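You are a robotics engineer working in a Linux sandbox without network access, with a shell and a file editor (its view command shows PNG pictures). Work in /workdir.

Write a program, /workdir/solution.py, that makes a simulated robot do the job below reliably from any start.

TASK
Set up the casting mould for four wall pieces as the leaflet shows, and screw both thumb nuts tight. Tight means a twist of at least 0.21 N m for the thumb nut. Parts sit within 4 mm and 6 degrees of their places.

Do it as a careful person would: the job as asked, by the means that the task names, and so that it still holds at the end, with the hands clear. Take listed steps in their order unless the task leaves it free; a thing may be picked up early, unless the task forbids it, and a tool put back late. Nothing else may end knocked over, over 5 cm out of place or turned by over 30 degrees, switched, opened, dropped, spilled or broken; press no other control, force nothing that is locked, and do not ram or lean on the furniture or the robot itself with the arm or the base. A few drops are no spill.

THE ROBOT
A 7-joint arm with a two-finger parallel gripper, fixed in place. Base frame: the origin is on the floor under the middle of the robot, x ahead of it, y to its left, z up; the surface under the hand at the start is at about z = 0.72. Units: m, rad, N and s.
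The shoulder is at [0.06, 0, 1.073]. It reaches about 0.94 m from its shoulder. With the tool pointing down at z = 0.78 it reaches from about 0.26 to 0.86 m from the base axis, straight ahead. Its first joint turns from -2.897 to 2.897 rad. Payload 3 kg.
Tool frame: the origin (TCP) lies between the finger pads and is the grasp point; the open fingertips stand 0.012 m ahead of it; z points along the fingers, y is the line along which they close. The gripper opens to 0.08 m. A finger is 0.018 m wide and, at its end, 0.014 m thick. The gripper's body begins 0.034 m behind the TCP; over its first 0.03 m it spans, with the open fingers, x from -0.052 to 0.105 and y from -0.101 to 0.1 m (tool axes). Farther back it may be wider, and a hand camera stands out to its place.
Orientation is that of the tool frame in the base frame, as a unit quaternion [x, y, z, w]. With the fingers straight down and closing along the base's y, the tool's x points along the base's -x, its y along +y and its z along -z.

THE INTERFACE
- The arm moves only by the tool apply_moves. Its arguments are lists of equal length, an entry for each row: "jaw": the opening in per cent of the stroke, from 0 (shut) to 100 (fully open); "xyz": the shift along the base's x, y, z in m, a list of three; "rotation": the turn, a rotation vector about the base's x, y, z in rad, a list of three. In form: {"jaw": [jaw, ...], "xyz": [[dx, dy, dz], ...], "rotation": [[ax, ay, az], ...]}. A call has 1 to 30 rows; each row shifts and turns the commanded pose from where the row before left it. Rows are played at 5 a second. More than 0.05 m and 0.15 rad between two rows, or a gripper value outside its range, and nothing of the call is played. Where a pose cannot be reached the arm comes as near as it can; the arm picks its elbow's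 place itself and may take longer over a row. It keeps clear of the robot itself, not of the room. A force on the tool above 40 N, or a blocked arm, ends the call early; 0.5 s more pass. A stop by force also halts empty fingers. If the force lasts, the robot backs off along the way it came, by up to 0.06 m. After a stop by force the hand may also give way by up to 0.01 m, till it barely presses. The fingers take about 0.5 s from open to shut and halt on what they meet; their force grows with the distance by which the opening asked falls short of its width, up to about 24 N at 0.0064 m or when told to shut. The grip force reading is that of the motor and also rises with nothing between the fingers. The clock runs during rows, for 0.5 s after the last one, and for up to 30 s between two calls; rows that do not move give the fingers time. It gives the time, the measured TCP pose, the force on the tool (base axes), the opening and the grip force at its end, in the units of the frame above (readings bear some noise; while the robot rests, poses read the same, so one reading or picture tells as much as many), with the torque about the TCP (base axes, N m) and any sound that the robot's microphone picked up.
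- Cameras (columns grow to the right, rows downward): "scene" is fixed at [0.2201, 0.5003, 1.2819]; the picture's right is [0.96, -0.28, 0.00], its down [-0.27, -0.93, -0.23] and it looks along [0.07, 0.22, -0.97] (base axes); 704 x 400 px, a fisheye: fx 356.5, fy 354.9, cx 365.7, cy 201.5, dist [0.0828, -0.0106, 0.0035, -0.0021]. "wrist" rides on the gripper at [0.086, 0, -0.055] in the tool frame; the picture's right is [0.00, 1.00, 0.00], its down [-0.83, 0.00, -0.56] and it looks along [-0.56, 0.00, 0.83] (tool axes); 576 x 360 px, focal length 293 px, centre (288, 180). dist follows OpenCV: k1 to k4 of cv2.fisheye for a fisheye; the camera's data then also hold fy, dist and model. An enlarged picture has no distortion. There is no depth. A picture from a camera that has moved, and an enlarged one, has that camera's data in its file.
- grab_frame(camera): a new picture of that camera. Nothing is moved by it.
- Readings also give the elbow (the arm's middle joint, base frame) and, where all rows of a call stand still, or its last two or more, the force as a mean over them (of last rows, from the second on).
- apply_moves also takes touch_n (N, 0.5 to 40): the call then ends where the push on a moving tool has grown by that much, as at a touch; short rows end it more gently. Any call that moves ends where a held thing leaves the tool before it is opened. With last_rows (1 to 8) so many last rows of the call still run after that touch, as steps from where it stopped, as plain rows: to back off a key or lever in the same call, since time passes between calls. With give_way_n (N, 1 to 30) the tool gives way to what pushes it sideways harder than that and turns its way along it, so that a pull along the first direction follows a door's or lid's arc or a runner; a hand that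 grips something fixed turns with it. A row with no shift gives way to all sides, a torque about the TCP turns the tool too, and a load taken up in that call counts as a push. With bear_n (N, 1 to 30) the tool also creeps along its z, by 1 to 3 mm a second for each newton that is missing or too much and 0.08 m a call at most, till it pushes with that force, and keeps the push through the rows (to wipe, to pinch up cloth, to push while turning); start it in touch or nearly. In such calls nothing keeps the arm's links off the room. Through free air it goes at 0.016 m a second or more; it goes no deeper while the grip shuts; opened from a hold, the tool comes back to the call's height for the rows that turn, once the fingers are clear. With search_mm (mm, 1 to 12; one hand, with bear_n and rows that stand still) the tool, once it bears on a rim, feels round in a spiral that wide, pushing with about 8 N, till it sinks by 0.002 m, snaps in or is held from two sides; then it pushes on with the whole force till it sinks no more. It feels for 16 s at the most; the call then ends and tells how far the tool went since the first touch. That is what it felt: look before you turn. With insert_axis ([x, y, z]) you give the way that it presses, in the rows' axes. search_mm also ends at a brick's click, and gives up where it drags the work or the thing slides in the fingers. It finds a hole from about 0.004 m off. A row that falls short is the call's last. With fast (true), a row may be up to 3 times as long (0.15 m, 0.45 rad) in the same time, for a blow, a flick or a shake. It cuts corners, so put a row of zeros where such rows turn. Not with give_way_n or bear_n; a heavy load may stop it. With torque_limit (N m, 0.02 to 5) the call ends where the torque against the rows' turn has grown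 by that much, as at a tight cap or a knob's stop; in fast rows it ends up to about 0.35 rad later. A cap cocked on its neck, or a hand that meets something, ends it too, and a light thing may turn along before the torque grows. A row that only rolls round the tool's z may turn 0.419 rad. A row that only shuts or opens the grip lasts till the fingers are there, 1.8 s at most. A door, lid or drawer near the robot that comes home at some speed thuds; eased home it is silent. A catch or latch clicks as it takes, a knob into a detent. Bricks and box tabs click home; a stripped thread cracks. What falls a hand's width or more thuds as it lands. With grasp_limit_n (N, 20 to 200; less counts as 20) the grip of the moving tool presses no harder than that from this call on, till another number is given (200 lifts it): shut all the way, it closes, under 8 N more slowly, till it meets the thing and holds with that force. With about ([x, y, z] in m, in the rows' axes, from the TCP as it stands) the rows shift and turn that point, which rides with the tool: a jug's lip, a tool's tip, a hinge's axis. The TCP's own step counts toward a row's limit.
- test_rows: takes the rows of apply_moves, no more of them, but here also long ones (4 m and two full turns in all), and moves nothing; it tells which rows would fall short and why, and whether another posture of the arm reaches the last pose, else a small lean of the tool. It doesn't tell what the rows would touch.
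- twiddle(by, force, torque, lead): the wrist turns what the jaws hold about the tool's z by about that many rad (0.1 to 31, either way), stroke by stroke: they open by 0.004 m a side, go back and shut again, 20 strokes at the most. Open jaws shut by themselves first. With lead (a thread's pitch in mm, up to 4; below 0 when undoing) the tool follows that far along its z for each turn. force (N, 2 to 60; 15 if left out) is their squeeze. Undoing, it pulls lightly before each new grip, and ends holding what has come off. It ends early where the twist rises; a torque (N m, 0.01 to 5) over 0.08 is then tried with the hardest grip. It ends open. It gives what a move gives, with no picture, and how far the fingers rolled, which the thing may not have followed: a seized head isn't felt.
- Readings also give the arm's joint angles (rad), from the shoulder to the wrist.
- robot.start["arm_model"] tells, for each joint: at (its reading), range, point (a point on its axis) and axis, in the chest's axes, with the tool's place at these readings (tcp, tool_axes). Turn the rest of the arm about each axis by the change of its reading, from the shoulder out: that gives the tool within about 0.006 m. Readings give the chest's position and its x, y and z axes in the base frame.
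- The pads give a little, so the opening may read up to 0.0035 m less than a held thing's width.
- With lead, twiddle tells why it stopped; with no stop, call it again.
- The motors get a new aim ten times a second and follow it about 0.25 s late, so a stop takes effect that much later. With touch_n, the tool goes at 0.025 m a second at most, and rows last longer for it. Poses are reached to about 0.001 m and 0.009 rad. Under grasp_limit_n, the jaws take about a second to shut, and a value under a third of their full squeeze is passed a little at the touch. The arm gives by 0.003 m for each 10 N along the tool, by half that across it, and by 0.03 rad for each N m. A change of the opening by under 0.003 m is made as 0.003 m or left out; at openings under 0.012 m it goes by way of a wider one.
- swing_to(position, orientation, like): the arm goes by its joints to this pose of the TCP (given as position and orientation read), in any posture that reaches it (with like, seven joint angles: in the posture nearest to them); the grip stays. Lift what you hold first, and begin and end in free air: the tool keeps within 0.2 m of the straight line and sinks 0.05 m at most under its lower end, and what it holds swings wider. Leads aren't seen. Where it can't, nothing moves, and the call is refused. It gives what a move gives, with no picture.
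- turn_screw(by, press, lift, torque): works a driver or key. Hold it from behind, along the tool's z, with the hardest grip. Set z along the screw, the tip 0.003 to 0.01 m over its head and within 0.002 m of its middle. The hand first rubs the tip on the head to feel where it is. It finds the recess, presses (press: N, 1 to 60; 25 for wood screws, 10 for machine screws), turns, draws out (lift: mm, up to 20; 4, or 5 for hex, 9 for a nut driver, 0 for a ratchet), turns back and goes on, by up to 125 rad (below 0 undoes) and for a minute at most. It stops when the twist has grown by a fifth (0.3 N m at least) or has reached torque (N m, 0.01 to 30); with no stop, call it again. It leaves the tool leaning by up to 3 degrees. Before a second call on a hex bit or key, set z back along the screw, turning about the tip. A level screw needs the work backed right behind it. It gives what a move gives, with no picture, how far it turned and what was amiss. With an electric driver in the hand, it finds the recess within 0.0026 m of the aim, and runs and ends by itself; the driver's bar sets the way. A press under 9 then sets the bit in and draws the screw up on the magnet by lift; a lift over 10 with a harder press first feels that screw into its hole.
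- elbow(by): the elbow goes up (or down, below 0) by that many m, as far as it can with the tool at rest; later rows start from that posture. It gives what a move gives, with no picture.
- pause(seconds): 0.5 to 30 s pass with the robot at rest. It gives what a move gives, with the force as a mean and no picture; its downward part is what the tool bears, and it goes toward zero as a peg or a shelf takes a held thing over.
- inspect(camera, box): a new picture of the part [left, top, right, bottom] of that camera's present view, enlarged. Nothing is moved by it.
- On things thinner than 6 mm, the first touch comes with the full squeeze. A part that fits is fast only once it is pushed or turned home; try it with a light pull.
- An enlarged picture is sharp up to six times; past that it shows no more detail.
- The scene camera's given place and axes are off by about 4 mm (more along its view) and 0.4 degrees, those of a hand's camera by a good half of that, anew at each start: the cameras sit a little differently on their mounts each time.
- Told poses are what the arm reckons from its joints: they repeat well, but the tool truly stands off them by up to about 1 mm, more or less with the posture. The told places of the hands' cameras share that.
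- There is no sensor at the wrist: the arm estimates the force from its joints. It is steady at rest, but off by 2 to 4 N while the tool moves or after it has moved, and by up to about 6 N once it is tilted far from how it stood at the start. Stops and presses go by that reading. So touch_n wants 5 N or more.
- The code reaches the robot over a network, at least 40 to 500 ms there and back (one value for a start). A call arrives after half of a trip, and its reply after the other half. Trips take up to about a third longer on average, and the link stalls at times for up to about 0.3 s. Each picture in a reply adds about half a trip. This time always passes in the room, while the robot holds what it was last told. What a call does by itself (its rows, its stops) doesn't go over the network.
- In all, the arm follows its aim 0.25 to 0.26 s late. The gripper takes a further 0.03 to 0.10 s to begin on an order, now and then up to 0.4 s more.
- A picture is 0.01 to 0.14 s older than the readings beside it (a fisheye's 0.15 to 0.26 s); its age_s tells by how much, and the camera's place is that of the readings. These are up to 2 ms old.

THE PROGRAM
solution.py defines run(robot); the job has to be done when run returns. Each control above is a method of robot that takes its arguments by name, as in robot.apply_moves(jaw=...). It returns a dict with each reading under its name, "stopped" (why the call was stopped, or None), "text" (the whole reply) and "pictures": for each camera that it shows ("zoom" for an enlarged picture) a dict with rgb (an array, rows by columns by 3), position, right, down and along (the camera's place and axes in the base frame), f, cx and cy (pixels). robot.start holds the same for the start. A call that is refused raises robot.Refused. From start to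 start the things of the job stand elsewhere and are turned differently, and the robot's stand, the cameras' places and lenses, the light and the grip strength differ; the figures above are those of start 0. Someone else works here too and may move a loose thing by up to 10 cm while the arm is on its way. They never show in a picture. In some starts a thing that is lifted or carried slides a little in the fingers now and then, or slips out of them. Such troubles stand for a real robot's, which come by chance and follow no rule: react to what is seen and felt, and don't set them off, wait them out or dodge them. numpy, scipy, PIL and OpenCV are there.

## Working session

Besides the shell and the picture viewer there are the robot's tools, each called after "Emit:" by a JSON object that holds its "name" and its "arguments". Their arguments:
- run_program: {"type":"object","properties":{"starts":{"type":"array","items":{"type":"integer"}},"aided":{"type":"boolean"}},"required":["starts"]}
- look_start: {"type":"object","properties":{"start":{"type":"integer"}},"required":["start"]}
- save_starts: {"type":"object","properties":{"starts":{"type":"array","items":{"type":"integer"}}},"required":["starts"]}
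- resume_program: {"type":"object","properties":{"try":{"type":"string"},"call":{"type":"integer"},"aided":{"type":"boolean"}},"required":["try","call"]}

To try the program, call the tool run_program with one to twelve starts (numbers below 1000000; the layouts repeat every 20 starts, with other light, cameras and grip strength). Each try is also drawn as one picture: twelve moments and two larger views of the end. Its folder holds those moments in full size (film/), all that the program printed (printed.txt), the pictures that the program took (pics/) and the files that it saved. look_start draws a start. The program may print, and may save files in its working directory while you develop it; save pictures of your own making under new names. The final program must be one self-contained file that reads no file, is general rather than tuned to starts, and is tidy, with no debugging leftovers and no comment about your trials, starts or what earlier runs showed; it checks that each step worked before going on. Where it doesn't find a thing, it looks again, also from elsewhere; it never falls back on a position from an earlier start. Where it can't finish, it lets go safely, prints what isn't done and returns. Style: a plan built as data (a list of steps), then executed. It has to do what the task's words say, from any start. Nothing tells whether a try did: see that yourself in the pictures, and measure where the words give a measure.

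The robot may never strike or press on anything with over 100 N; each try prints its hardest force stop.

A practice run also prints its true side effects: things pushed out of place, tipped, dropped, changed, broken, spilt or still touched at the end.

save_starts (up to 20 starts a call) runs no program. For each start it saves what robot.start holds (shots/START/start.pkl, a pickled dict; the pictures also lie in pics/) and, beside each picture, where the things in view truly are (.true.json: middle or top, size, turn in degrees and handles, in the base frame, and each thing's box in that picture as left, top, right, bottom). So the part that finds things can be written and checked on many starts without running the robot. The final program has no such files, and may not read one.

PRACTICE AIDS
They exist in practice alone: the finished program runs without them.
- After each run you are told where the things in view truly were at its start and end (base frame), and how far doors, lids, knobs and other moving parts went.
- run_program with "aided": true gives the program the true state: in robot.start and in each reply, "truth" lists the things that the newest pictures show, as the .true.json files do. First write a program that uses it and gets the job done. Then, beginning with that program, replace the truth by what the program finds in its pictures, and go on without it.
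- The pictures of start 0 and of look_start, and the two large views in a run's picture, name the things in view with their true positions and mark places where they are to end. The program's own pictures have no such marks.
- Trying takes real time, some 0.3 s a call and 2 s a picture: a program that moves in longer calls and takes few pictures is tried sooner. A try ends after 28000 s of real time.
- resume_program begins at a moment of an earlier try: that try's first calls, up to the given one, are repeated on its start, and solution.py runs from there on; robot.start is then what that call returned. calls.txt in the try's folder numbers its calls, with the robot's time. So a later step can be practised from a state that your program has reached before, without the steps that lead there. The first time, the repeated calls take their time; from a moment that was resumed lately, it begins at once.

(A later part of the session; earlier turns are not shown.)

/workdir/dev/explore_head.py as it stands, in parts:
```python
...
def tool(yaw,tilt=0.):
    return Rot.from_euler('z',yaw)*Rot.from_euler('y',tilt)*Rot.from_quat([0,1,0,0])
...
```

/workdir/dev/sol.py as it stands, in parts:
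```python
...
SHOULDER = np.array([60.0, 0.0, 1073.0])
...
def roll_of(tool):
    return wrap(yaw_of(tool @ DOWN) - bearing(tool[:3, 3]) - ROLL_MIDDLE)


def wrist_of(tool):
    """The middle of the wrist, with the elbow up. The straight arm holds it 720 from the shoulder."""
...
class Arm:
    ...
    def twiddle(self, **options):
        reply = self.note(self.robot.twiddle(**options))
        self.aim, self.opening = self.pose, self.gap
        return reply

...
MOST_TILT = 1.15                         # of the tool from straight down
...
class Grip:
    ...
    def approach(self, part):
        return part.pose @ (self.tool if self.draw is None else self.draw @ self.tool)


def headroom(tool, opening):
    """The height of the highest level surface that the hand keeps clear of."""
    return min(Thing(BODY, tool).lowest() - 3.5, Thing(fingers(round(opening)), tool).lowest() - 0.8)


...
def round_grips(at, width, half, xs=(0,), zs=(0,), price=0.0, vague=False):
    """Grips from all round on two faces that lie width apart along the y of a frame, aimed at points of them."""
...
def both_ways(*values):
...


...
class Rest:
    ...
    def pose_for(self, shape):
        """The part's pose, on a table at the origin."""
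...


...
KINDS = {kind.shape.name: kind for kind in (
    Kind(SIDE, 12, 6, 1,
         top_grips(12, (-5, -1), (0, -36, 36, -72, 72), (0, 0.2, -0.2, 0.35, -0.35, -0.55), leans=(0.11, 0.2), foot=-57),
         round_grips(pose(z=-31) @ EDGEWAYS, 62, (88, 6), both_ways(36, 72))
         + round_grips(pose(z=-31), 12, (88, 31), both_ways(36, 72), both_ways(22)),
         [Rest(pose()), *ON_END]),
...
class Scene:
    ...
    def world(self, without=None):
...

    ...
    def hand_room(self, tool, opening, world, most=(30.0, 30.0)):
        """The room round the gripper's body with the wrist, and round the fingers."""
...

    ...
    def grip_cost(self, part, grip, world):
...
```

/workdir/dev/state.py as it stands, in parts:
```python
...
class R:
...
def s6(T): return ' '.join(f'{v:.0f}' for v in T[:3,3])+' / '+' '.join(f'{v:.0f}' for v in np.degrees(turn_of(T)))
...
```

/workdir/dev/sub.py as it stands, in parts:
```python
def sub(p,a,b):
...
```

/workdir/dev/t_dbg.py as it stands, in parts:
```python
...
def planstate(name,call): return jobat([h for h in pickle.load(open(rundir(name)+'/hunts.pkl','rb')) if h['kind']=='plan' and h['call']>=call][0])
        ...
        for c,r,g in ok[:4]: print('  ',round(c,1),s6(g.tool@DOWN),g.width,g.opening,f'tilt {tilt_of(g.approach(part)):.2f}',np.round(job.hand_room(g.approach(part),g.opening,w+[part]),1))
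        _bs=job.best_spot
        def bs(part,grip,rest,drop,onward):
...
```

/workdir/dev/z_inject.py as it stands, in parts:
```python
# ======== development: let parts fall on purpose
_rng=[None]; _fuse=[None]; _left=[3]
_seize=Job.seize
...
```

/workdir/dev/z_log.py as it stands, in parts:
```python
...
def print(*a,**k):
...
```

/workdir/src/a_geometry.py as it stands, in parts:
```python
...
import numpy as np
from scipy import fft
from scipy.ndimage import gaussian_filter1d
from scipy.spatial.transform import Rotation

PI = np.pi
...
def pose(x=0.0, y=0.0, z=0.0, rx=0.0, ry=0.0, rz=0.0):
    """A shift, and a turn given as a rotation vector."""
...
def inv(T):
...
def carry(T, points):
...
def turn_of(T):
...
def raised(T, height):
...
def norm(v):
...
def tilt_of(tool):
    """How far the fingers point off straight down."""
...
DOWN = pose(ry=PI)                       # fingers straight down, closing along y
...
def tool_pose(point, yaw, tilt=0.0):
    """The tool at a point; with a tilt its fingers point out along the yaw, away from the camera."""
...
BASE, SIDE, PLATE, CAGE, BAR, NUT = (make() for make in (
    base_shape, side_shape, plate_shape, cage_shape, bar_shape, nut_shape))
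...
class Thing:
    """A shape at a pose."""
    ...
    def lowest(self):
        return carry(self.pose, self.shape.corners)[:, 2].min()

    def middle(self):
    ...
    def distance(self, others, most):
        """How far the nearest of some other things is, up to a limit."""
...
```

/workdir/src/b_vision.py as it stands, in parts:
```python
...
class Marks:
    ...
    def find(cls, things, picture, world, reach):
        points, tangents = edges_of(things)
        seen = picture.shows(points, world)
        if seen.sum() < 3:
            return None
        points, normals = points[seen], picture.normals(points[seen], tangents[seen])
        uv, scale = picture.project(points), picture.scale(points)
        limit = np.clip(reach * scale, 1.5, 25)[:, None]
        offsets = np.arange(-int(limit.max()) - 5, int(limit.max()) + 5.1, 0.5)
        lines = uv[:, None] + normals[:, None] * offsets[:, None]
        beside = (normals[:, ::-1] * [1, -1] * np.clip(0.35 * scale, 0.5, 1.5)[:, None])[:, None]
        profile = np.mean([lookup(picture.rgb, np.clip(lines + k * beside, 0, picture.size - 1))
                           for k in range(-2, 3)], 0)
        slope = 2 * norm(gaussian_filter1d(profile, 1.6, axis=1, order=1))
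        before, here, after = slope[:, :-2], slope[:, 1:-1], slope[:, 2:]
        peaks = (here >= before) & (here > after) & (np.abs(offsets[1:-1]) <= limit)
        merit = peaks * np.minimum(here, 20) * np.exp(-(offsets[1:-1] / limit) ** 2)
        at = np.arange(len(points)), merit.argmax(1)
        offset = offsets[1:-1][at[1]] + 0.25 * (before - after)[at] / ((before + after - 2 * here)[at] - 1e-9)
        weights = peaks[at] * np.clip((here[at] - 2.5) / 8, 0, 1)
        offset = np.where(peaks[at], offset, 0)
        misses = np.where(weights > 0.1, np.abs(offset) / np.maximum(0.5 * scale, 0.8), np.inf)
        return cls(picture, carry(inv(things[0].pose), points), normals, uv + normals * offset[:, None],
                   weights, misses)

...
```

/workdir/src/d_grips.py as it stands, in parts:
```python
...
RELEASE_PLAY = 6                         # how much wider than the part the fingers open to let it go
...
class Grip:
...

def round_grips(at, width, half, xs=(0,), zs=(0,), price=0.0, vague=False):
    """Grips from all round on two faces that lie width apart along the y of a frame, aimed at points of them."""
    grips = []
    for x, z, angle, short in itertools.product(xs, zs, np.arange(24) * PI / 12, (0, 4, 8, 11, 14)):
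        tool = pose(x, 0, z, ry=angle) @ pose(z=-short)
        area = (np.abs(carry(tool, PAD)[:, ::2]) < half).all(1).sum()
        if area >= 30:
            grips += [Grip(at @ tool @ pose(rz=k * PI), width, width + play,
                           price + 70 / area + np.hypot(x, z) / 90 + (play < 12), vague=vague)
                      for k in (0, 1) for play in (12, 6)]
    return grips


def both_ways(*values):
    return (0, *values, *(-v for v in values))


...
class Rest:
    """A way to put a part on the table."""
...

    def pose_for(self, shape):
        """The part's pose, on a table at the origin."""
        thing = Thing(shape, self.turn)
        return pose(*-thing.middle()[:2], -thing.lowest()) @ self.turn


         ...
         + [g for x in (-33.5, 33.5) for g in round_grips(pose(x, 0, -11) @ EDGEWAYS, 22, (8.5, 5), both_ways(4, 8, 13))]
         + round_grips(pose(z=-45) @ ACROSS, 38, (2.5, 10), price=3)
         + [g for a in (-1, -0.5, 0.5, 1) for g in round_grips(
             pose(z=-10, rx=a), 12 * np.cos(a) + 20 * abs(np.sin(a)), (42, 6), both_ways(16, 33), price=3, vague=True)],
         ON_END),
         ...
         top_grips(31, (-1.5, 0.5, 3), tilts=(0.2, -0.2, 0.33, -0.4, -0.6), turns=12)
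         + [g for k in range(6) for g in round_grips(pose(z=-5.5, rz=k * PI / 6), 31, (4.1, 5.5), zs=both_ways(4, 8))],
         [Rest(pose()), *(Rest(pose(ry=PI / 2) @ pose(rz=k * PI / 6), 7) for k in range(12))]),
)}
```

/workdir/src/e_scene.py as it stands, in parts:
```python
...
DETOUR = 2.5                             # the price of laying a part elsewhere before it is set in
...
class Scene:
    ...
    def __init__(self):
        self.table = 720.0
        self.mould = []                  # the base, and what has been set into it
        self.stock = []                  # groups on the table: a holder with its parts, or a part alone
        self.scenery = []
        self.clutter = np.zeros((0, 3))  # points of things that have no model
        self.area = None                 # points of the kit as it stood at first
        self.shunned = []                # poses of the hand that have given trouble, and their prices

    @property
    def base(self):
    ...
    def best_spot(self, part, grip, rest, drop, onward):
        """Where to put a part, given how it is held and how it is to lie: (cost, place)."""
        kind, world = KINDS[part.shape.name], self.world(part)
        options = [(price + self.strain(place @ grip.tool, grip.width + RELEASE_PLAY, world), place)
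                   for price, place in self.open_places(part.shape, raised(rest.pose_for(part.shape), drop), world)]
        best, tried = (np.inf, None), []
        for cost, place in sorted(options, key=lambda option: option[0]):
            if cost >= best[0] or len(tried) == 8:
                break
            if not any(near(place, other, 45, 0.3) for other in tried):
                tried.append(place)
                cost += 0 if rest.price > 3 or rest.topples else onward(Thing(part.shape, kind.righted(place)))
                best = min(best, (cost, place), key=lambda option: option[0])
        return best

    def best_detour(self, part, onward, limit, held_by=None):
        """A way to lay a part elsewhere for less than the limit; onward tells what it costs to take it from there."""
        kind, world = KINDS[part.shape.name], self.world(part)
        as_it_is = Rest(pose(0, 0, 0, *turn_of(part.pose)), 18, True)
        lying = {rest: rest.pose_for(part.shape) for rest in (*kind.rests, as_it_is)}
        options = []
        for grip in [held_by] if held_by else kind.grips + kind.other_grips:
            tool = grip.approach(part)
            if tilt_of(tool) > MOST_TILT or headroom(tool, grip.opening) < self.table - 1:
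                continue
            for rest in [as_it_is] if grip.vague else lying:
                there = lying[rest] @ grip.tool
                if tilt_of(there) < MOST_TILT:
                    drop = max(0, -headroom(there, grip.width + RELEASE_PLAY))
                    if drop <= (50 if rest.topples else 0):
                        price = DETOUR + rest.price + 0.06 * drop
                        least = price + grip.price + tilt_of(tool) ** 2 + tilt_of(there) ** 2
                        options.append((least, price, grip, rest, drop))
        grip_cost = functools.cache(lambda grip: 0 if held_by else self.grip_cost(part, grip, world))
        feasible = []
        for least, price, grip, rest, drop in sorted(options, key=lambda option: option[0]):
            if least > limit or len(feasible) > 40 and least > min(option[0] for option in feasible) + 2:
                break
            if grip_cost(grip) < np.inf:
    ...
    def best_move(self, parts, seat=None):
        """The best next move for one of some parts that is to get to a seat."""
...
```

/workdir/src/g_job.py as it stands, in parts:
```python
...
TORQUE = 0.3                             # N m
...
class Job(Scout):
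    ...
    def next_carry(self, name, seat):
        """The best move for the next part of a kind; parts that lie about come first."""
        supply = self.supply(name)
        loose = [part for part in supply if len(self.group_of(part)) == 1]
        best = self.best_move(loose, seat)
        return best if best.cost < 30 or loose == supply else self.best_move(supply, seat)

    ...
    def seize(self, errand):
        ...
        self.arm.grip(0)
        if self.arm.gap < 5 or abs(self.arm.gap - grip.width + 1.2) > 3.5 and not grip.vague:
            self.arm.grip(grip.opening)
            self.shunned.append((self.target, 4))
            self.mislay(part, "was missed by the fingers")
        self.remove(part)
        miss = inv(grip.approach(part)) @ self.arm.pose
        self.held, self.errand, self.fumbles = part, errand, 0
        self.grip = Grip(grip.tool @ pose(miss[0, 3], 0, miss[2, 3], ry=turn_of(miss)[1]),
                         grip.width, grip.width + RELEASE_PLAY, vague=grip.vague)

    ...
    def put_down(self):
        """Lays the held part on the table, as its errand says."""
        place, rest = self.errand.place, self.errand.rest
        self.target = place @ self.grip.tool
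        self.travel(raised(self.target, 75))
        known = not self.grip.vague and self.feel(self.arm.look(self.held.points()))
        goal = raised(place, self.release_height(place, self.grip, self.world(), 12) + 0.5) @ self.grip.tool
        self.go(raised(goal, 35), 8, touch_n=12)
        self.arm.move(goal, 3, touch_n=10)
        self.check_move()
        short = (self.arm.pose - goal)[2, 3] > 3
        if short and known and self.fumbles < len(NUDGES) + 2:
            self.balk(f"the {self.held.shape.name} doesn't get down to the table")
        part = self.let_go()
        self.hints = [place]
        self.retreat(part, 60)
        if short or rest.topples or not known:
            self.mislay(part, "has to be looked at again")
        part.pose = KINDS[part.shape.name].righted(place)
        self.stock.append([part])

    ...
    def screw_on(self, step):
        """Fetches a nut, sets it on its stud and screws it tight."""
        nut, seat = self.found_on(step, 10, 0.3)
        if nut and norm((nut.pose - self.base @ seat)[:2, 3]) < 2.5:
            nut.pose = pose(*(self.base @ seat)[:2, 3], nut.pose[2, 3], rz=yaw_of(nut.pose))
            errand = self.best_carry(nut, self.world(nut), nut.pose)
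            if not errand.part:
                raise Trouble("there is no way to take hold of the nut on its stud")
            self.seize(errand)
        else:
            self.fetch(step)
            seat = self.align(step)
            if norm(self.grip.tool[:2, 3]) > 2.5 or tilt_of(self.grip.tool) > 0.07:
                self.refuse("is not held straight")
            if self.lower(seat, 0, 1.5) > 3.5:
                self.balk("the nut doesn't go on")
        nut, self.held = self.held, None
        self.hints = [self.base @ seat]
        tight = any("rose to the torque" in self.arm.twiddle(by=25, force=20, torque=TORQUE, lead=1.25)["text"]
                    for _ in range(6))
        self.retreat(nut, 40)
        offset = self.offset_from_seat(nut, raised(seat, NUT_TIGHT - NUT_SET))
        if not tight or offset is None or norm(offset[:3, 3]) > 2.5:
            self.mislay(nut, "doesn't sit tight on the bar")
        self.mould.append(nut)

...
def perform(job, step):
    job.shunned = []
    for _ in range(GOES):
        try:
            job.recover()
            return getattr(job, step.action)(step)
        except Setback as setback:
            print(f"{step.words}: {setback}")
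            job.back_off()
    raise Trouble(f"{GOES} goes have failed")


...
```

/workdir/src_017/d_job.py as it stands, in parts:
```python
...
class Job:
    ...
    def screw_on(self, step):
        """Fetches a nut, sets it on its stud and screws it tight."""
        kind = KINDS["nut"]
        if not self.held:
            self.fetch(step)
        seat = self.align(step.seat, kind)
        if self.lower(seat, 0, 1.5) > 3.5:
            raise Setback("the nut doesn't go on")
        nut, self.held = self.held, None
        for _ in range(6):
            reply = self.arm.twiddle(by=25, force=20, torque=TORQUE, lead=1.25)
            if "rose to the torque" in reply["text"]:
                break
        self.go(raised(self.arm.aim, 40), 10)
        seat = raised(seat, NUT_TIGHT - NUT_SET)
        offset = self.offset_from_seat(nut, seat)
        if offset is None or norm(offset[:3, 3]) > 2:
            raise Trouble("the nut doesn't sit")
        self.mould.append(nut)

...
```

View /tmp/s2.png

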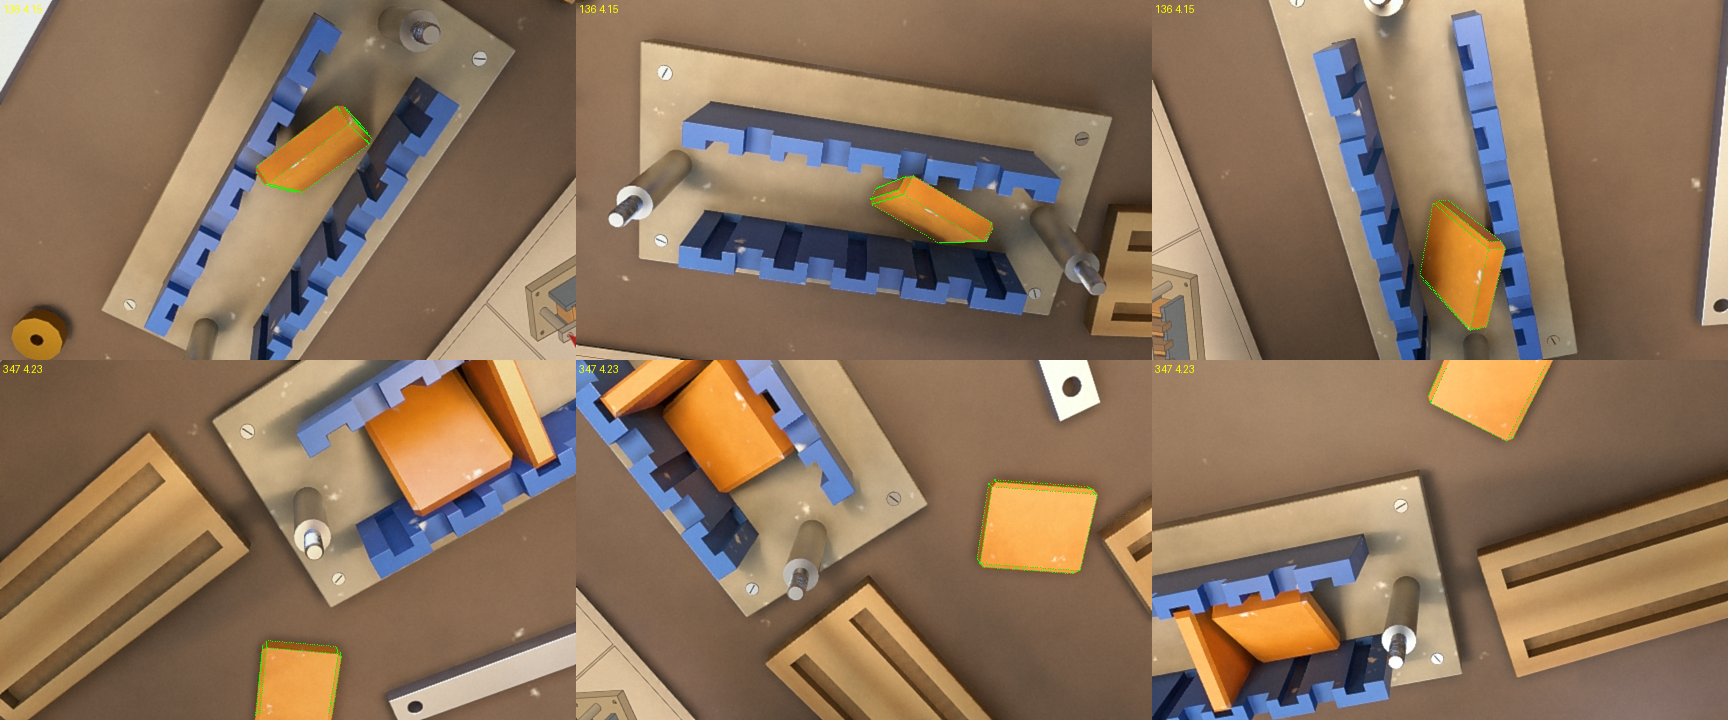

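```bash
cd /workdir && grep -h -B14 -A1 "has slipped out" runs/020_start18/log.txt runs/020_start13/log.txt | cut -c1-230 | grep -v "fit \|settle"; grep -l "left the tool" runs/*/log.txt; grep -h "left the tool" runs/01[3-8]*/log.txt | cut -c1-200
```

```text
[116]   offset_from_seat 0.1 0.1 -0.8 / 0.1 0.4 -0.0 (0.4s)
[116] STEP set plate 1 into its grooves
[117]     test_rows every row is in reach
[118]     test_rows every row is in reach
[118]   checked plate 1.75 from -211.3 -173.0 35.1 / -0.1 -0.1 -84.6 grip 0.0 0.0 5.0 / 0.0 -0.0 180.0 w 10 open 22 tilt 0.00 (4.1s)
[119]     apply_moves 25  t187.8 [0.1024, 0.46, 0.8078] F [-1.1, 0.5, -0.3] gap 0.0218 q1 1.66 
[122]     apply_moves 2  t189.2 [0.1023, 0.4593, 0.8034] F [-1.1, 0.8, 0.0] gap 0.0218 q1 1.655 
[123]     apply_moves 7 {'touch_n': 10} t191.2 [0.1022, 0.4593, 0.7812] F [0.7, -0.4, -0.4] gap 0.0218 q1 1.632 
[124]     apply_moves 3  t192.5 [0.1022, 0.4593, 0.7812] F [0.6, -0.4, -0.3] gap 0.0088 q1 1.632 
[125]     apply_moves 6  t194.2 [0.1025, 0.4593, 0.8065] F [1.0, -0.6, -1.9] gap 0.0088 q1 1.651 
[126]     apply_moves 19  t197.9 [0.3744, 0.4326, 0.9008] F [-0.3, 0.7, -0.3] gap 0.0 q1 1.358 stopped in row 16: the held thing left the tool; the commanded pose is now the measured one
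[126] !! set plate 1 into its grooves: the plate has slipped out
[127]     apply_moves 7  t199.9 [0.3742, 0.4327, 0.9411] F [0.3, -1.0, -2.0] gap 0.0 q1 1.365 
--
[326]     apply_moves 8  t553.4 [0.118, 0.5673, 0.8312] F [1.1, 0.9, -1.9] gap 0.016 q1 1.347 
[327]     test_rows every row is in reach
[328]     test_rows every row is in reach
[328]   checked plate 1.89 from -276.4 -83.6 30.2 / -0.3 0.0 0.0 grip 0.0 0.0 -3.0 / 18.0 -0.0 179.1 w 10 open 22 tilt 0.20 (1.5s)
[329]     apply_moves 18  t559.1 [0.1189, 0.568, 0.8098] F [1.2, -0.6, 0.1] gap 0.022 q1 1.154 
[330]     apply_moves 4 {'touch_n': 12} t560.5 [0.1192, 0.5674, 0.7954] F [-0.1, -0.3, 0.4] gap 0.022 q1 1.157 
[333]     apply_moves 2  t561.7 [0.1193, 0.5677, 0.7906] F [1.3, 0.0, 0.0] gap 0.022 q1 1.162 
[334]     apply_moves 7 {'touch_n': 10} t563.7 [0.1197, 0.5673, 0.7684] F [-0.5, -1.4, -0.1] gap 0.022 q1 1.171 
[335]     apply_moves 3  t565.0 [0.1197, 0.5672, 0.7683] F [-0.6, -1.3, -0.2] gap 0.0092 q1 1.171 
[336]     apply_moves 6  t566.8 [0.1192, 0.5674, 0.7935] F [-0.6, -1.1, -0.6] gap 0.0086 q1 1.155 
[337]     apply_moves 23  t570.2 [0.2717, 0.51, 0.9104] F [-0.4, -0.5, -0.4] gap 0.0 q1 0.768 heard: thud | stopped in row 15: the held thing left the tool; the commanded pose is now the measured one
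[337] !! set plate 2 into its grooves: the plate has slipped out
[338]     apply_moves 7  t572.1 [0.2714, 0.5093, 0.951] F [-0.6, -0.6, 0.3] gap 0.0 q1 0.752 
--
[308]     apply_moves 30  t502.4 [0.6422, -0.2462, 0.7778] F [-1.3, 1.1, 1.5] gap 0.0427 q1 -0.232 
[309]     apply_moves 1  t503.2 [0.6422, -0.2457, 0.7779] F [-1.2, 0.5, 1.6] gap 0.0427 q1 -0.232 
[310]     apply_moves 4 {'touch_n': 12} t504.6 [0.6425, -0.2454, 0.7632] F [-0.4, 0.7, 2.3] gap 0.0427 q1 -0.229 
[313]     apply_moves 2  t506.1 [0.6422, -0.2455, 0.7573] F [0.9, 0.8, 2.8] gap 0.0427 q1 -0.236 
[314]     apply_moves 2  t507.1 [0.6423, -0.2454, 0.7582] F [0.0, 0.0, 2.5] gap 0.0427 q1 -0.23 
[315]     apply_moves 2  t508.1 [0.6431, -0.2453, 0.7584] F [-0.9, 0.3, 2.1] gap 0.0427 q1 -0.236 
[316]     apply_moves 2  t509.1 [0.6424, -0.2447, 0.757] F [-1.6, 0.2, 1.5] gap 0.0427 q1 -0.227 
[317]     apply_moves 7 {'touch_n': 10} t511.1 [0.642, -0.2446, 0.7351] F [-0.9, 0.1, 4.0] gap 0.0427 q1 -0.237 
[318]     apply_moves 3  t512.5 [0.6425, -0.2447, 0.735] F [-0.6, 0.9, 3.3] gap 0.0294 q1 -0.237 
[319]     apply_moves 6  t514.3 [0.6424, -0.2447, 0.7602] F [-0.4, 0.4, 0.4] gap 0.0294 q1 -0.23 
[320]     apply_moves 22  t517.1 [0.6209, -0.1389, 0.9105] F [-0.5, -0.1, 2.0] gap 0.0 q1 -0.084 heard: thud | stopped in row 11: the held thing left the tool; the commanded pose is now the measured one
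[320] !! screw the left thumb nut tight: the nut has slipped out
[321]     apply_moves 7  t519.4 [0.6208, -0.1385, 0.9509] F [-1.2, 0.7, 0.5] gap 0.0 q1 -0.08 
runs/014_start3/log.txt
runs/017_start19/log.txt
runs/017_start23/log.txt
runs/020_start13/log.txt
runs/020_start18/log.txt
[90]     apply_moves 7  t158.2 [0.1124, 0.7487, 0.8247] F [2.6, -0.1, 0.8] T [0.1, 0.14, 0.07] gap 0.0 27.2 stopped in row 4: the held thing left the tool; the commanded pose is now the measured one
[191]     apply_moves 23  t388.3 [-0.0041, 0.5254, 0.9117] F [0.4, 0.9, -1.5] T [-0.17, 0.07, -0.04] gap 0.0 17.8 stopped in row 6: the held thing left the tool; the commanded pose is now the measured
[221]     apply_moves 6  t480.2 [0.6785, 0.3604, 0.8111] F [0.3, -0.1, -1.3] T [-0.09, 0.0, -0.08] gap 0.0 16.0 stopped in row 5: the held thing left the tool; the commanded pose is now the measured o
```

```bash
cd /workdir/dev && cat > /tmp/d.py <<'E'
from t_dbg import *
job=planstate('020_start18',137); part=[g[0] for g in job.stock if len(g)==1 and g[0].shape is PLATE][0]
print((inv(job.base)@part.pose).round(2)); w=job.world(part); R=[]
for g in round_grips(pose(z=-25), 10, (29.4, 22.5), both_ways(10,20,26), both_ways(8,15,20)):
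    t=g.approach(part)
    if tilt_of(t)<MOST_TILT: R.append((min(job.hand_room(t,g.opening,w+[part])),job.hand_room(t,g.opening,w+[part]),s6(g.tool@DOWN),s6(inv(job.base)@t@DOWN),g.opening,round(g.price,1),job.grip_cost(part,g,w)))
for r in sorted(R,key=lambda r:-r[0])[:8]: print(r)
E
PYTHONPATH=. python /tmp/d.py
```

```text
Traceback (most recent call last):
  File "/tmp/d.py", line 1, in <module>
    from t_dbg import *
  File "/workdir/dev/t_dbg.py", line 1, in <module>
    from state import *
  File "/workdir/dev/state.py", line 1, in <module>
    from showfit import *
  File "/workdir/dev/showfit.py", line 1, in <module>
    from util import *
  File "/workdir/dev/util.py", line 1, in <module>
    import sys,pickle,numpy as np,cv2
ModuleNotFoundError: No module named 'cv2'
```

```bash
cd /workdir/dev && echo $PYTHONPATH; cp /tmp/d.py d.py; python d.py
```

```text
[[ -0.17   0.34  -0.92 -54.63]
 [ -0.43   0.82   0.38   6.83]
 [  0.89   0.46   0.    28.92]
 [  0.     0.     0.     1.  ]]
(np.float64(-2.351402527317589), (np.float64(8.672671993324684), np.float64(-2.351402527317589)), '28 0 -5 / 0 90 0', '-55 -7 54 / 27 -5 -22', 16, np.float64(1.8), np.float64(inf))
(np.float64(-2.351402527317589), (np.float64(8.672671993324627), np.float64(-2.351402527317589)), '28 0 -5 / -127 0 -127', '-55 -7 54 / -7 -38 153', 16, np.float64(1.8), np.float64(inf))
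(np.float64(-2.4957833372551477), (np.float64(22.77272029978666), np.float64(-2.4957833372551477)), '30 0 -6 / 0 105 0', '-54 -8 55 / 30 9 -18', 16, np.float64(1.9), np.float64(inf))
(np.float64(-2.4957833372552045), (np.float64(22.772720299786666), np.float64(-2.4957833372552045)), '30 0 -6 / -143 0 -110', '-54 -8 55 / 13 -42 156', 16, np.float64(1.9), np.float64(inf))
(np.float64(-2.6048785051998493), (np.float64(20.838798857045106), np.float64(-2.6048785051998493)), '28 0 -7 / 0 105 0', '-53 -8 53 / 30 9 -18', 16, np.float64(1.7), np.float64(inf))
(np.float64(-2.6048785052000767), (np.float64(20.838798857045113), np.float64(-2.6048785052000767)), '28 0 -7 / -143 0 -110', '-53 -8 53 / 13 -42 156', 16, np.float64(1.7), np.float64(inf))
(np.float64(-2.658716853037845), (np.float64(10.672671993324741), np.float64(-2.658716853037845)), '30 0 -5 / 0 90 0', '-55 -8 55 / 27 -5 -22', 16, np.float64(1.9), np.float64(inf))
(np.float64(-2.658716853037845), (np.float64(10.672671993324684), np.float64(-2.658716853037845)), '30 0 -5 / -127 0 -127', '-55 -8 55 / -7 -38 153', 16, np.float64(1.9), np.float64(inf))
```

```bash
cd /workdir/dev && cat > d.py <<'E'
from t_dbg import *
job=planstate('020_start7',410); part=[g[0] for g in job.stock if len(g)==1 and g[0].shape is NUT][0]
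print((inv(job.base)@part.pose).round(2)); w=job.world(part); R=[]; kind=KINDS['nut']
for g in kind.other_grips:
    t=g.approach(part)
    if tilt_of(t)>MOST_TILT or g.opening<40: continue
    for r in kind.rests[1:]:
        there=r.pose_for(NUT)@g.tool
        if tilt_of(there)<MOST_TILT:
            R.append((round(min(headroom(t,g.opening)-job.table,headroom(there,37)),1),round(headroom(t,g.opening)-job.table,1),round(headroom(there,37),1),round(tilt_of(t),2),round(tilt_of(there),2),s6(g.tool@DOWN),round(g.price,1),g))
for r in sorted(R,key=lambda r:-r[0])[:14]: print(*r[:-1],job.grip_cost(part,r[-1],w),np.round(job.hand_room(r[-1].approach(part),43,w),1),round(roll_of(r[-1].approach(part)),2),norm(wrist_of(r[-1].approach(part))-SHOULDER).round())
E
python d.py
```

```text
[[  -0.3     0.95   -0.02 -112.49]
 [   0.95    0.3     0.01 -202.92]
 [   0.01   -0.02   -1.    -20.8 ]
 [   0.      0.      0.      1.  ]]
-5.3 -4.6 -5.3 0.52 1.05 7 0 -14 / 0 150 0 1.2 inf [-10.  -2.] 2.09 348.0
-5.3 -3.7 -5.3 0.51 1.05 -0 -7 -14 / 110 110 -30 1.2 inf [-0.2 -1.7] -2.65 290.0
-5.4 -4.5 -5.4 0.52 1.05 -4 -6 -14 / 139 80 -37 1.2 inf [-1.  -1.9] -2.13 252.0
-5.4 -3.4 -5.4 0.51 1.05 3 -6 -14 / 76 132 -20 1.2 inf [-10.3  -1.6] 3.12 325.0
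-5.4 -3.8 -5.4 0.51 1.05 6 -3 -14 / 39 146 -10 1.2 inf [-9.6 -1.7] 2.6 347.0
-5.5 -5.5 -5.4 0.52 1.05 -6 -3 -14 / 161 43 -43 1.2 inf [-2.  -2.1] -1.6 230.0
-5.6 -5.6 -5.4 0.52 1.05 6 4 -14 / -39 146 10 1.2 inf [-2.1 -2.1] 1.58 330.0
-6.4 -6.4 -5.3 0.53 1.05 -7 0 -14 / 174 -0 -47 1.2 inf [-2.9 -2.1] -1.07 232.0
-6.5 -6.5 -5.4 0.53 1.05 4 6 -14 / -76 132 20 1.2 inf [-3.  -2.6] 1.06 296.0
-6.8 -5.0 -6.8 0.53 1.05 -5 0 -15 / 174 -0 -47 1.3 inf [-1.5 -0.7] -1.06 231.0
-6.8 -3.2 -6.8 0.52 1.05 6 0 -15 / 0 150 0 1.3 inf [-9.5 -0.6] 2.09 347.0
-6.8 -2.3 -6.8 0.51 1.05 -0 -5 -15 / 110 110 -30 1.3 inf [ 1.2 -1. ] -2.65 288.0
-6.8 -5.7 -6.8 0.54 1.05 0 6 -15 / -110 110 30 1.3 inf [-2.2 -1.1] 0.53 256.0
-6.8 -6.3 -6.8 0.51 1.05 -0 -5 -11 / 110 110 -30 0.9 inf [-2.8 -4.3] -2.65 290.0
```

```bash
cd /workdir/dev && python t_dbg.py 020_start18 388 plate; python t_dbg.py 020_start18 415 plate; grep -h "checked" ../runs/020_start18/log.txt | tail -7 | cut -c1-250
```

```text
part -55 7 29 / 4 -92 -39 room -2.0237967973236834
2752 grips, 0 feasible
   inf 28 0 -10 / 0 90 0 10 16 tilt 0.48 [ 8.4 -2.8]
   inf 28 0 -10 / -127 0 -127 10 16 tilt 0.48 [ 8.5 -2.8]
   inf 28 0 -12 / -143 0 -110 10 16 tilt 0.55 [21.7 -2.9]
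   inf 28 0 -12 / 0 105 0 10 16 tilt 0.55 [21.7 -2.9]
none 6.028277635574341
part -280 -58 -15 / 7 -123 -123 room -0.8778555603844325
1692 grips, 189 feasible
   0.8 0 11 -25 / -69 -69 -69 58.8 70.8 tilt 0.02 [30.  3.]
   0.8 0 11 -25 / -69 69 69 58.8 70.8 tilt 0.02 [30.  3.]
   0.9 0 11 -15 / -69 -69 -69 58.8 70.8 tilt 0.02 [30.   3.1]
   0.9 0 11 -35 / -69 -69 -69 58.8 70.8 tilt 0.02 [30.   2.9]
part -55 7 29 / 4 -92 -39 room -2.0237967973236834
2752 grips, 0 feasible
   inf 28 0 -10 / 0 90 0 10 16 tilt 0.48 [ 8.4 -2.8]
   inf 28 0 -10 / -127 0 -127 10 16 tilt 0.48 [ 8.5 -2.8]
   inf 28 0 -12 / -143 0 -110 10 16 tilt 0.55 [21.7 -2.9]
   inf 28 0 -12 / 0 105 0 10 16 tilt 0.55 [21.7 -2.9]
none 6.323633909225464
part -189 -59 -14 / 8 123 124 room -0.006146751636947556
1692 grips, 197 feasible
   0.7 0 8 -15 / -69 -69 -69 58.8 70.8 tilt 0.02 [22.3  1.3]
   0.7 0 8 -15 / -69 69 69 58.8 70.8 tilt 0.02 [22.3  1.3]
   0.8 0 8 -25 / -69 -69 -69 58.8 70.8 tilt 0.02 [28.9  1.1]
   0.8 0 11 -25 / -69 -69 -69 58.8 70.8 tilt 0.02 [30.   4.1]
[328]   checked plate 1.89 from -276.4 -83.6 30.2 / -0.3 0.0 0.0 grip 0.0 0.0 -3.0 / 18.0 -0.0 179.1 w 10 open 22 tilt 0.20 (1.5s)
[358]   checked plate 22.85 from -193.7 -89.9 -13.9 / 47.6 -95.4 -96.3 grip -12.0 8.0 -25.0 / 0.0 127.3 127.3 w 50 open 62 tilt 0.01 DETOUR -273.1 -108.5 -13.9 / 89.0 6.6 5.5 topples (8.4s)
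[388]   checked plate 22.80 from -279.7 -58.2 -14.9 / 7.2 -122.6 -123.3 grip 0.0 11.0 -25.0 / -69.3 -69.3 -69.3 w 59 open 71 tilt 0.02 DETOUR -188.4 -59.2 -14.0 / 8.7 123.4 124.3 topples (8.3s)
[415]   checked plate 15.18 from -189.0 -58.8 -14.0 / 8.4 122.8 124.3 grip 21.9 9.9 -25.0 / -84.9 35.2 -35.2 w 50 open 56 tilt 0.78 DETOUR -198.2 -71.3 9.5 / -110.6 -29.9 -110.4 (6.8s)
[435]   checked plate 7.46 from -198.2 -71.3 9.5 / -110.6 -29.9 -110.4 grip 9.9 0.0 -49.9 / 0.0 135.0 0.0 w 10 open 22 tilt 0.79 DETOUR -276.4 -83.8 -19.8 / 179.7 0.0 -0.0 (17.3s)
[453]   checked plate 1.89 from -276.4 -83.6 30.2 / -0.3 0.0 0.0 grip 0.0 0.0 -3.0 / 18.0 -0.0 179.1 w 10 open 22 tilt 0.20 (1.5s)
[474]   checked plate 3.14 from -36.5 0.5 91.8 / 0.1 -0.2 -89.8 grip -0.3 -0.5 -3.0 / -17.7 1.0 -179.1 w 10 open 16 tilt 0.20 DETOUR -277.7 -83.2 29.6 / -0.1 -0.0 -0.0 (0.4s)Traceback (most recent call last):
  File "/workdir/dev/t_dbg.py", line 20, in <module>
    job.best_spot=bs; t=time.time(); print(carrytext(job,job.best_move([part],seat)),time.time()-t)
                                                         ~~~~~~~~~~~~~^^^^^^^^^^^^^
  File "/workdir/dev/sol.py", line 1170, in best_move
    return cheapest([direct, *(self.best_detour(part, self.onward(part, seat), direct.cost)
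                    ^^^^^^^^^^^^^^^^^^^^^^^^^^^^^^^^^^^^^^^^^^^^^^^^^^^^^^^^^^^^^^^^^^^^^^^
                               for part in ([direct.part] if direct.part else parts))])
                               ^^^^^^^^^^^^^^^^^^^^^^^^^^^^^^^^^^^^^^^^^^^^^^^^^^^^^^^
  File "/workdir/dev/sol.py", line 1170, in <genexpr>
    return cheapest([direct, *(self.best_detour(part, self.onward(part, seat), direct.cost)
                               ~~~~~~~~~~~~~~~~^^^^^^^^^^^^^^^^^^^^^^^^^^^^^^^^^^^^^^^^^^^^
  File "/workdir/dev/sol.py", line 1161, in best_detour
    cost, place = self.best_spot(part, grip, rest, drop, onward)
                  ~~~~~~~~~~~~~~^^^^^^^^^^^^^^^^^^^^^^^^^^^^^^^^
  File "/workdir/dev/t_dbg.py", line 19, in bs
    r=_bs(part,grip,rest,drop,onward); print('   spot',s6(grip.tool@DOWN),'rest',s6(rest.turn),round(drop),round(r[0],1)); return r
  File "/workdir/dev/t_dbg.py", line 19, in bs
    r=_bs(part,grip,rest,drop,onward); print('   spot',s6(grip.tool@DOWN),'rest',s6(rest.turn),round(drop),round(r[0],1)); return r
  File "/workdir/dev/t_dbg.py", line 19, in bs
    r=_bs(part,grip,rest,drop,onward); print('   spot',s6(grip.tool@DOWN),'rest',s6(rest.turn),round(drop),round(r[0],1)); return r
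  [Previous line repeated 993 more times]
RecursionError: maximum recursion depth exceeded
Traceback (most recent call last):
  File "/workdir/dev/t_dbg.py", line 20, in <module>
    job.best_spot=bs; t=time.time(); print(carrytext(job,job.best_move([part],seat)),time.time()-t)
                                                         ~~~~~~~~~~~~~^^^^^^^^^^^^^
  File "/workdir/dev/sol.py", line 1170, in best_move
    return cheapest([direct, *(self.best_detour(part, self.onward(part, seat), direct.cost)
                    ^^^^^^^^^^^^^^^^^^^^^^^^^^^^^^^^^^^^^^^^^^^^^^^^^^^^^^^^^^^^^^^^^^^^^^^
  File "/workdir/dev/sol.py", line 1170, in <genexpr>
    return cheapest([direct, *(self.best_detour(part, self.onward(part, seat), direct.cost)
                               ~~~~~~~~~~~~~~~~^^^^^^^^^^^^^^^^^^^^^^^^^^^^^^^^^^^^^^^^^^^^
  File "/workdir/dev/sol.py", line 1161, in best_detour
    cost, place = self.best_spot(part, grip, rest, drop, onward)
                  ~~~~~~~~~~~~~~^^^^^^^^^^^^^^^^^^^^^^^^^^^^^^^^
  File "/workdir/dev/t_dbg.py", line 19, in bs
    r=_bs(part,grip,rest,drop,onward); print('   spot',s6(grip.tool@DOWN),'rest',s6(rest.turn),round(drop),round(r[0],1)); return r
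  File "/workdir/dev/t_dbg.py", line 19, in bs
    r=_bs(part,grip,rest,drop,onward); print('   spot',s6(grip.tool@DOWN),'rest',s6(rest.turn),round(drop),round(r[0],1)); return r
  File "/workdir/dev/t_dbg.py", line 19, in bs
    r=_bs(part,grip,rest,drop,onward); print('   spot',s6(grip.tool@DOWN),'rest',s6(rest.turn),round(drop),round(r[0],1)); return r
RecursionError: maximum recursion depth exceeded
```

```bash
cd /workdir/dev && cat > e.py <<'E'
from sub import sub
G='src/a_geometry.py'; D='src/d_grips.py'; S='src/e_scene.py'; F='src/f_scout.py'; J='src/g_job.py'
sub(G,'from scipy import fft\nfrom scipy.ndimage import gaussian_filter1d\n','from scipy import fft, ndimage\n')
sub('src/b_vision.py','norm(gaussian_filter1d(','norm(ndimage.gaussian_filter1d(')
sub(G,'return carry(self.pose, self.shape.corners)[:, 2].min()','return (self.shape.corners @ self.pose[2, :3]).min() + self.pose[2, 3]')
sub(D,'''def both_ways(''','''def pinches(part, cell=2.0):
    """Grips on whatever of a part comes between the fingers, from wherever they can point."""
    cloud = np.concatenate([np.mgrid[tuple(slice(a, b, 1j * int((b - a) / 1.4 + 2)) for a, b in box.T)].reshape(3, -1).T
                            for box in part.shape.boxes])
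    grips, centre = [], part.middle()
    for yaw, tilt in itertools.product(np.arange(24) * PI / 12, (0, 0.35, 0.7, -0.35)):
        axes = tool_pose(centre, yaw, tilt)
        local = carry(inv(axes) @ part.pose, cloud)
        corner = local[:, ::2].min(0) - 12
        cells = np.round((local[:, ::2] - corner) / cell).astype(int)
        depth = np.full((2, *cells.max(0) + 7), -np.inf)                   # how far the part reaches to either side
        for side, sign in zip(depth, (1, -1)):
            np.maximum.at(side, tuple(cells.T), sign * local[:, 1])
        pads, wider = (ndimage.maximum_filter(depth, (1, n, n)) for n in (9, 13))
        area = (9 * cell) ** 2 * ndimage.uniform_filter(1.0 * np.isfinite(depth[0]), 9)
        for i, j in np.argwhere(area[::3, ::2] > 50) * [3, 2]:
            width = pads[:, i, j].sum()
            wedge = wider[:, i, j].sum() - width
            if 8 < width < 68 and wedge < 5.5:
                x, z = corner + cell * np.array([i, j])
                tool = axes @ pose(x, pads[0, i, j] - width / 2, z - 3)
                price = 2 + wedge / 2 + 100 / area[i, j] + norm((tool[:3, 3] - centre)[:2]) / 25
                grips.append(Grip(part.back @ tool, width, width + 7, price, vague=True))
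    return grips


def both_ways(''')
sub(D,'''def round_grips(at, width, half, xs=(0,), zs=(0,), price=0.0, vague=False):''','''def round_grips(at, width, half, xs=(0,), zs=(0,), price=0.0):''')
sub(D,'''price + 70 / area + np.hypot(x, z) / 90 + (play < 12), vague=vague)''','''price + 70 / area + np.hypot(x, z) / 90 + (play < 12))''')
sub(D,'''(2.5, 10), price=3)
         + [g for a in (-1, -0.5, 0.5, 1) for g in round_grips(
             pose(z=-10, rx=a), 12 * np.cos(a) + 20 * abs(np.sin(a)), (42, 6), both_ways(16, 33), price=3, vague=True)],''','''(2.5, 10), price=3),''')
sub(D,'''*(Rest(pose(ry=PI / 2) @ pose(rz=k * PI / 6), 7) for k in range(12))]),''','''*(Rest(pose(ry=a) @ pose(rz=k * PI / 6), 2 + 4 * a, True)
                          for a in (0.52, 1.05, 1.31, PI / 2) for k in range(12))]),''')
sub(D,'''    def pose_for(self, shape):
        """The part's pose, on a table at the origin."""
        thing = Thing(shape, self.turn)
        return pose(*-thing.middle()[:2], -thing.lowest()) @ self.turn
''','''    def pose_for(self, part):
        """The part's pose, on a table at the origin."""
        thing = Thing(part.shape, part.pose if self.turn is None else self.turn)
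        return pose(*-thing.middle()[:2], -thing.lowest()) @ thing.pose


AS_IT_IS = Rest(None, 18, True)
''')
sub(S,'''        self.shunned = []                # poses of the hand that have given trouble, and their prices
''','''        self.shunned = []                # poses of the hand that have given trouble, and their prices
        self.tumbles = []                # the toppling rests that have been tried
''')
sub(S,'raised(rest.pose_for(part.shape), drop)','raised(rest.pose_for(part), drop)')
sub(S,'''        as_it_is = Rest(pose(0, 0, 0, *turn_of(part.pose)), 18, True)
        lying = {rest: rest.pose_for(part.shape) for rest in (*kind.rests, as_it_is)}
        options = []
        for grip in [held_by] if held_by else kind.grips + kind.other_grips:
''','''        lying = {rest: rest.pose_for(part) for rest in (*kind.rests, AS_IT_IS)}
        grips = [held_by] if held_by else kind.grips + kind.other_grips + (pinches(part) if limit == np.inf else [])
        options = []
        for grip in grips:
''')
sub(S,'for rest in [as_it_is] if','for rest in [AS_IT_IS] if')
sub(S,'price = DETOUR + rest.price + 0.06 * drop','price = DETOUR + rest.price + 0.06 * drop + 2 * self.tumbles.count(rest)')
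sub(J,'''        if short or rest.topples or not known:
''','''        if short or rest.topples or not known:
            self.tumbles.append(rest)
''')
sub(J,'    job.shunned = []\n','    job.shunned, job.tumbles = [], []\n')
sub(J,'''        return best if best.cost < 30 or loose == supply else self.best_move(supply, seat)''','''        if best.cost < 45 or loose == supply or any(part.distance(self.mould, 1) < 1 for part in loose):
            return best
        return self.best_move(supply, seat)''')
sub(J,'''        self.grip = Grip(grip.tool @ pose(miss[0, 3], 0, miss[2, 3], ry=turn_of(miss)[1]),
                         grip.width, grip.width + RELEASE_PLAY, vague=grip.vague)''','''        width = self.arm.gap + 1.2 if grip.vague else grip.width
        self.grip = Grip(grip.tool @ pose(miss[0, 3], 0, miss[2, 3], ry=turn_of(miss)[1]),
                         width, width + RELEASE_PLAY, vague=grip.vague)''')
sub(J,'''        tight = any("rose to the torque" in self.arm.twiddle(by=25, force=20, torque=TORQUE, lead=1.25)["text"]
                    for _ in range(6))
''','''        for _ in range(6):
            tight = "rose to the torque" in self.arm.twiddle(by=25, force=20, torque=TORQUE, lead=1.25)["text"]
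            if tight or self.arm.gap < 5:
                break
''')
E
python e.py; ./build.sh; sed -i 's/_bs=job.best_spot/_bs=lambda *a:Scene.best_spot(job,*a)/; s/s6(rest.turn)/rest.price/' t_dbg.py; python t_dbg.py 020_start7 410 nut; python t_dbg.py 020_start18 137 plate
```

```text
part -112 -203 -21 / -106 -144 1 room -0.520946544164417
4176 grips, 299 feasible
   1.4 3 0 -16 / -178 0 -23 31 43 tilt 0.25 [28.1  1.5]
   1.5 2 1 -16 / -43 160 6 31 43 tilt 0.26 [25.6  1.4]
   1.6 3 0 -16 / 0 165 0 31 43 tilt 0.25 [16.8  1.5]
   1.7 2 -1 -16 / 169 -45 22 31 43 tilt 0.25 [28.1  1.7]
   spot 0 3 -16 / -101 -101 -42 rest 8.283185307179586 29 1.9
nut 19.9 grip 0 3 -16 / -101 -101 -42 w 31 o 37 tilt 0.80 DETOUR 188 38 24 / 69 -69 -70 topples 1.2161054611206055
part -55 7 29 / 4 -92 -39 room 0.3611835751626131
2752 grips, 0 feasible
   inf 19 12 -25 / 30 110 110 50 56 tilt 0.56 [17.3 -1. ]
   inf 19 12 -25 / -88 24 -24 50 56 tilt 0.56 [17.3 -1. ]
   inf 12 7 -25 / 52 91 91 50 56 tilt 0.04 [ 0.6 -1.1]
   inf 12 7 -25 / -81 47 -47 50 56 tilt 0.04 [ 0.6 -1.1]
   spot 27 8 -23 / 74 82 104 rest 18 0 1.1
plate 25.2 grip 27 8 -23 / 74 82 104 w 51 o 58 tilt 0.00 vague DETOUR 67 -110 8 / 16 -89 -27 topples 16.832162141799927
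```

```bash
cd /workdir/dev && cat > e.py <<'E'
from sub import sub
G='src/a_geometry.py'; D='src/d_grips.py'; S='src/e_scene.py'; F='src/f_scout.py'; J='src/g_job.py'
sub(D,'zs=both_ways(4, 8))],','zs=both_ways(4, 9.5))],')
sub(D,'(0.52, 1.05, 1.31, PI / 2)','(0.26, 0.52, 1.05, PI / 2, 1.7)')
sub(S,'0.06 * drop + 2','0.15 * drop + 2')
E
python e.py; ./build.sh; for c in 410 441 469; do python t_dbg.py 020_start7 $c nut | tail -3; done; ./mk.sh 1 'dict(side=.3,plate=.15,cage=.15,bar=.3,nut=.4)'; sed -i 's/_left=\[3\]/_left=[4]/' z_inject.py;  ./mk.sh 1 'dict(side=.3,plate=.15,cage=.15,bar=.3,nut=.4)'
```

```text
   1.7 2 -1 -16 / 169 -45 22 31 43 tilt 0.25 [28.1  1.7]
   spot 2 1 -18 / -39 146 10 rest 8.8 0 1.7
nut 17.2 grip 2 1 -18 / -39 146 10 w 31 o 43 tilt 0.52 DETOUR 212 11 -6 / 70 -69 22 topples 1.1869146823883057
   1.5 0 0 -16 / 174 47 -0 31 43 tilt 0.02 [10.3  2.5]
   spot 2 1 -18 / -39 146 10 rest 8.8 0 1.7
nut 15.9 grip 2 1 -18 / -39 146 10 w 31 o 43 tilt 0.51 DETOUR 212 11 -6 / 70 -69 22 topples 1.158318042755127
   1.5 0 0 -16 / 174 47 -0 31 43 tilt 0.03 [10.7  2.3]
   spot 2 0 -18 / 0 150 0 rest 8.8 0 1.7
nut 15.8 grip 2 0 -18 / 0 150 0 w 31 o 43 tilt 0.50 DETOUR 212 11 -6 / 51 -87 44 topples 1.2576160430908203
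```

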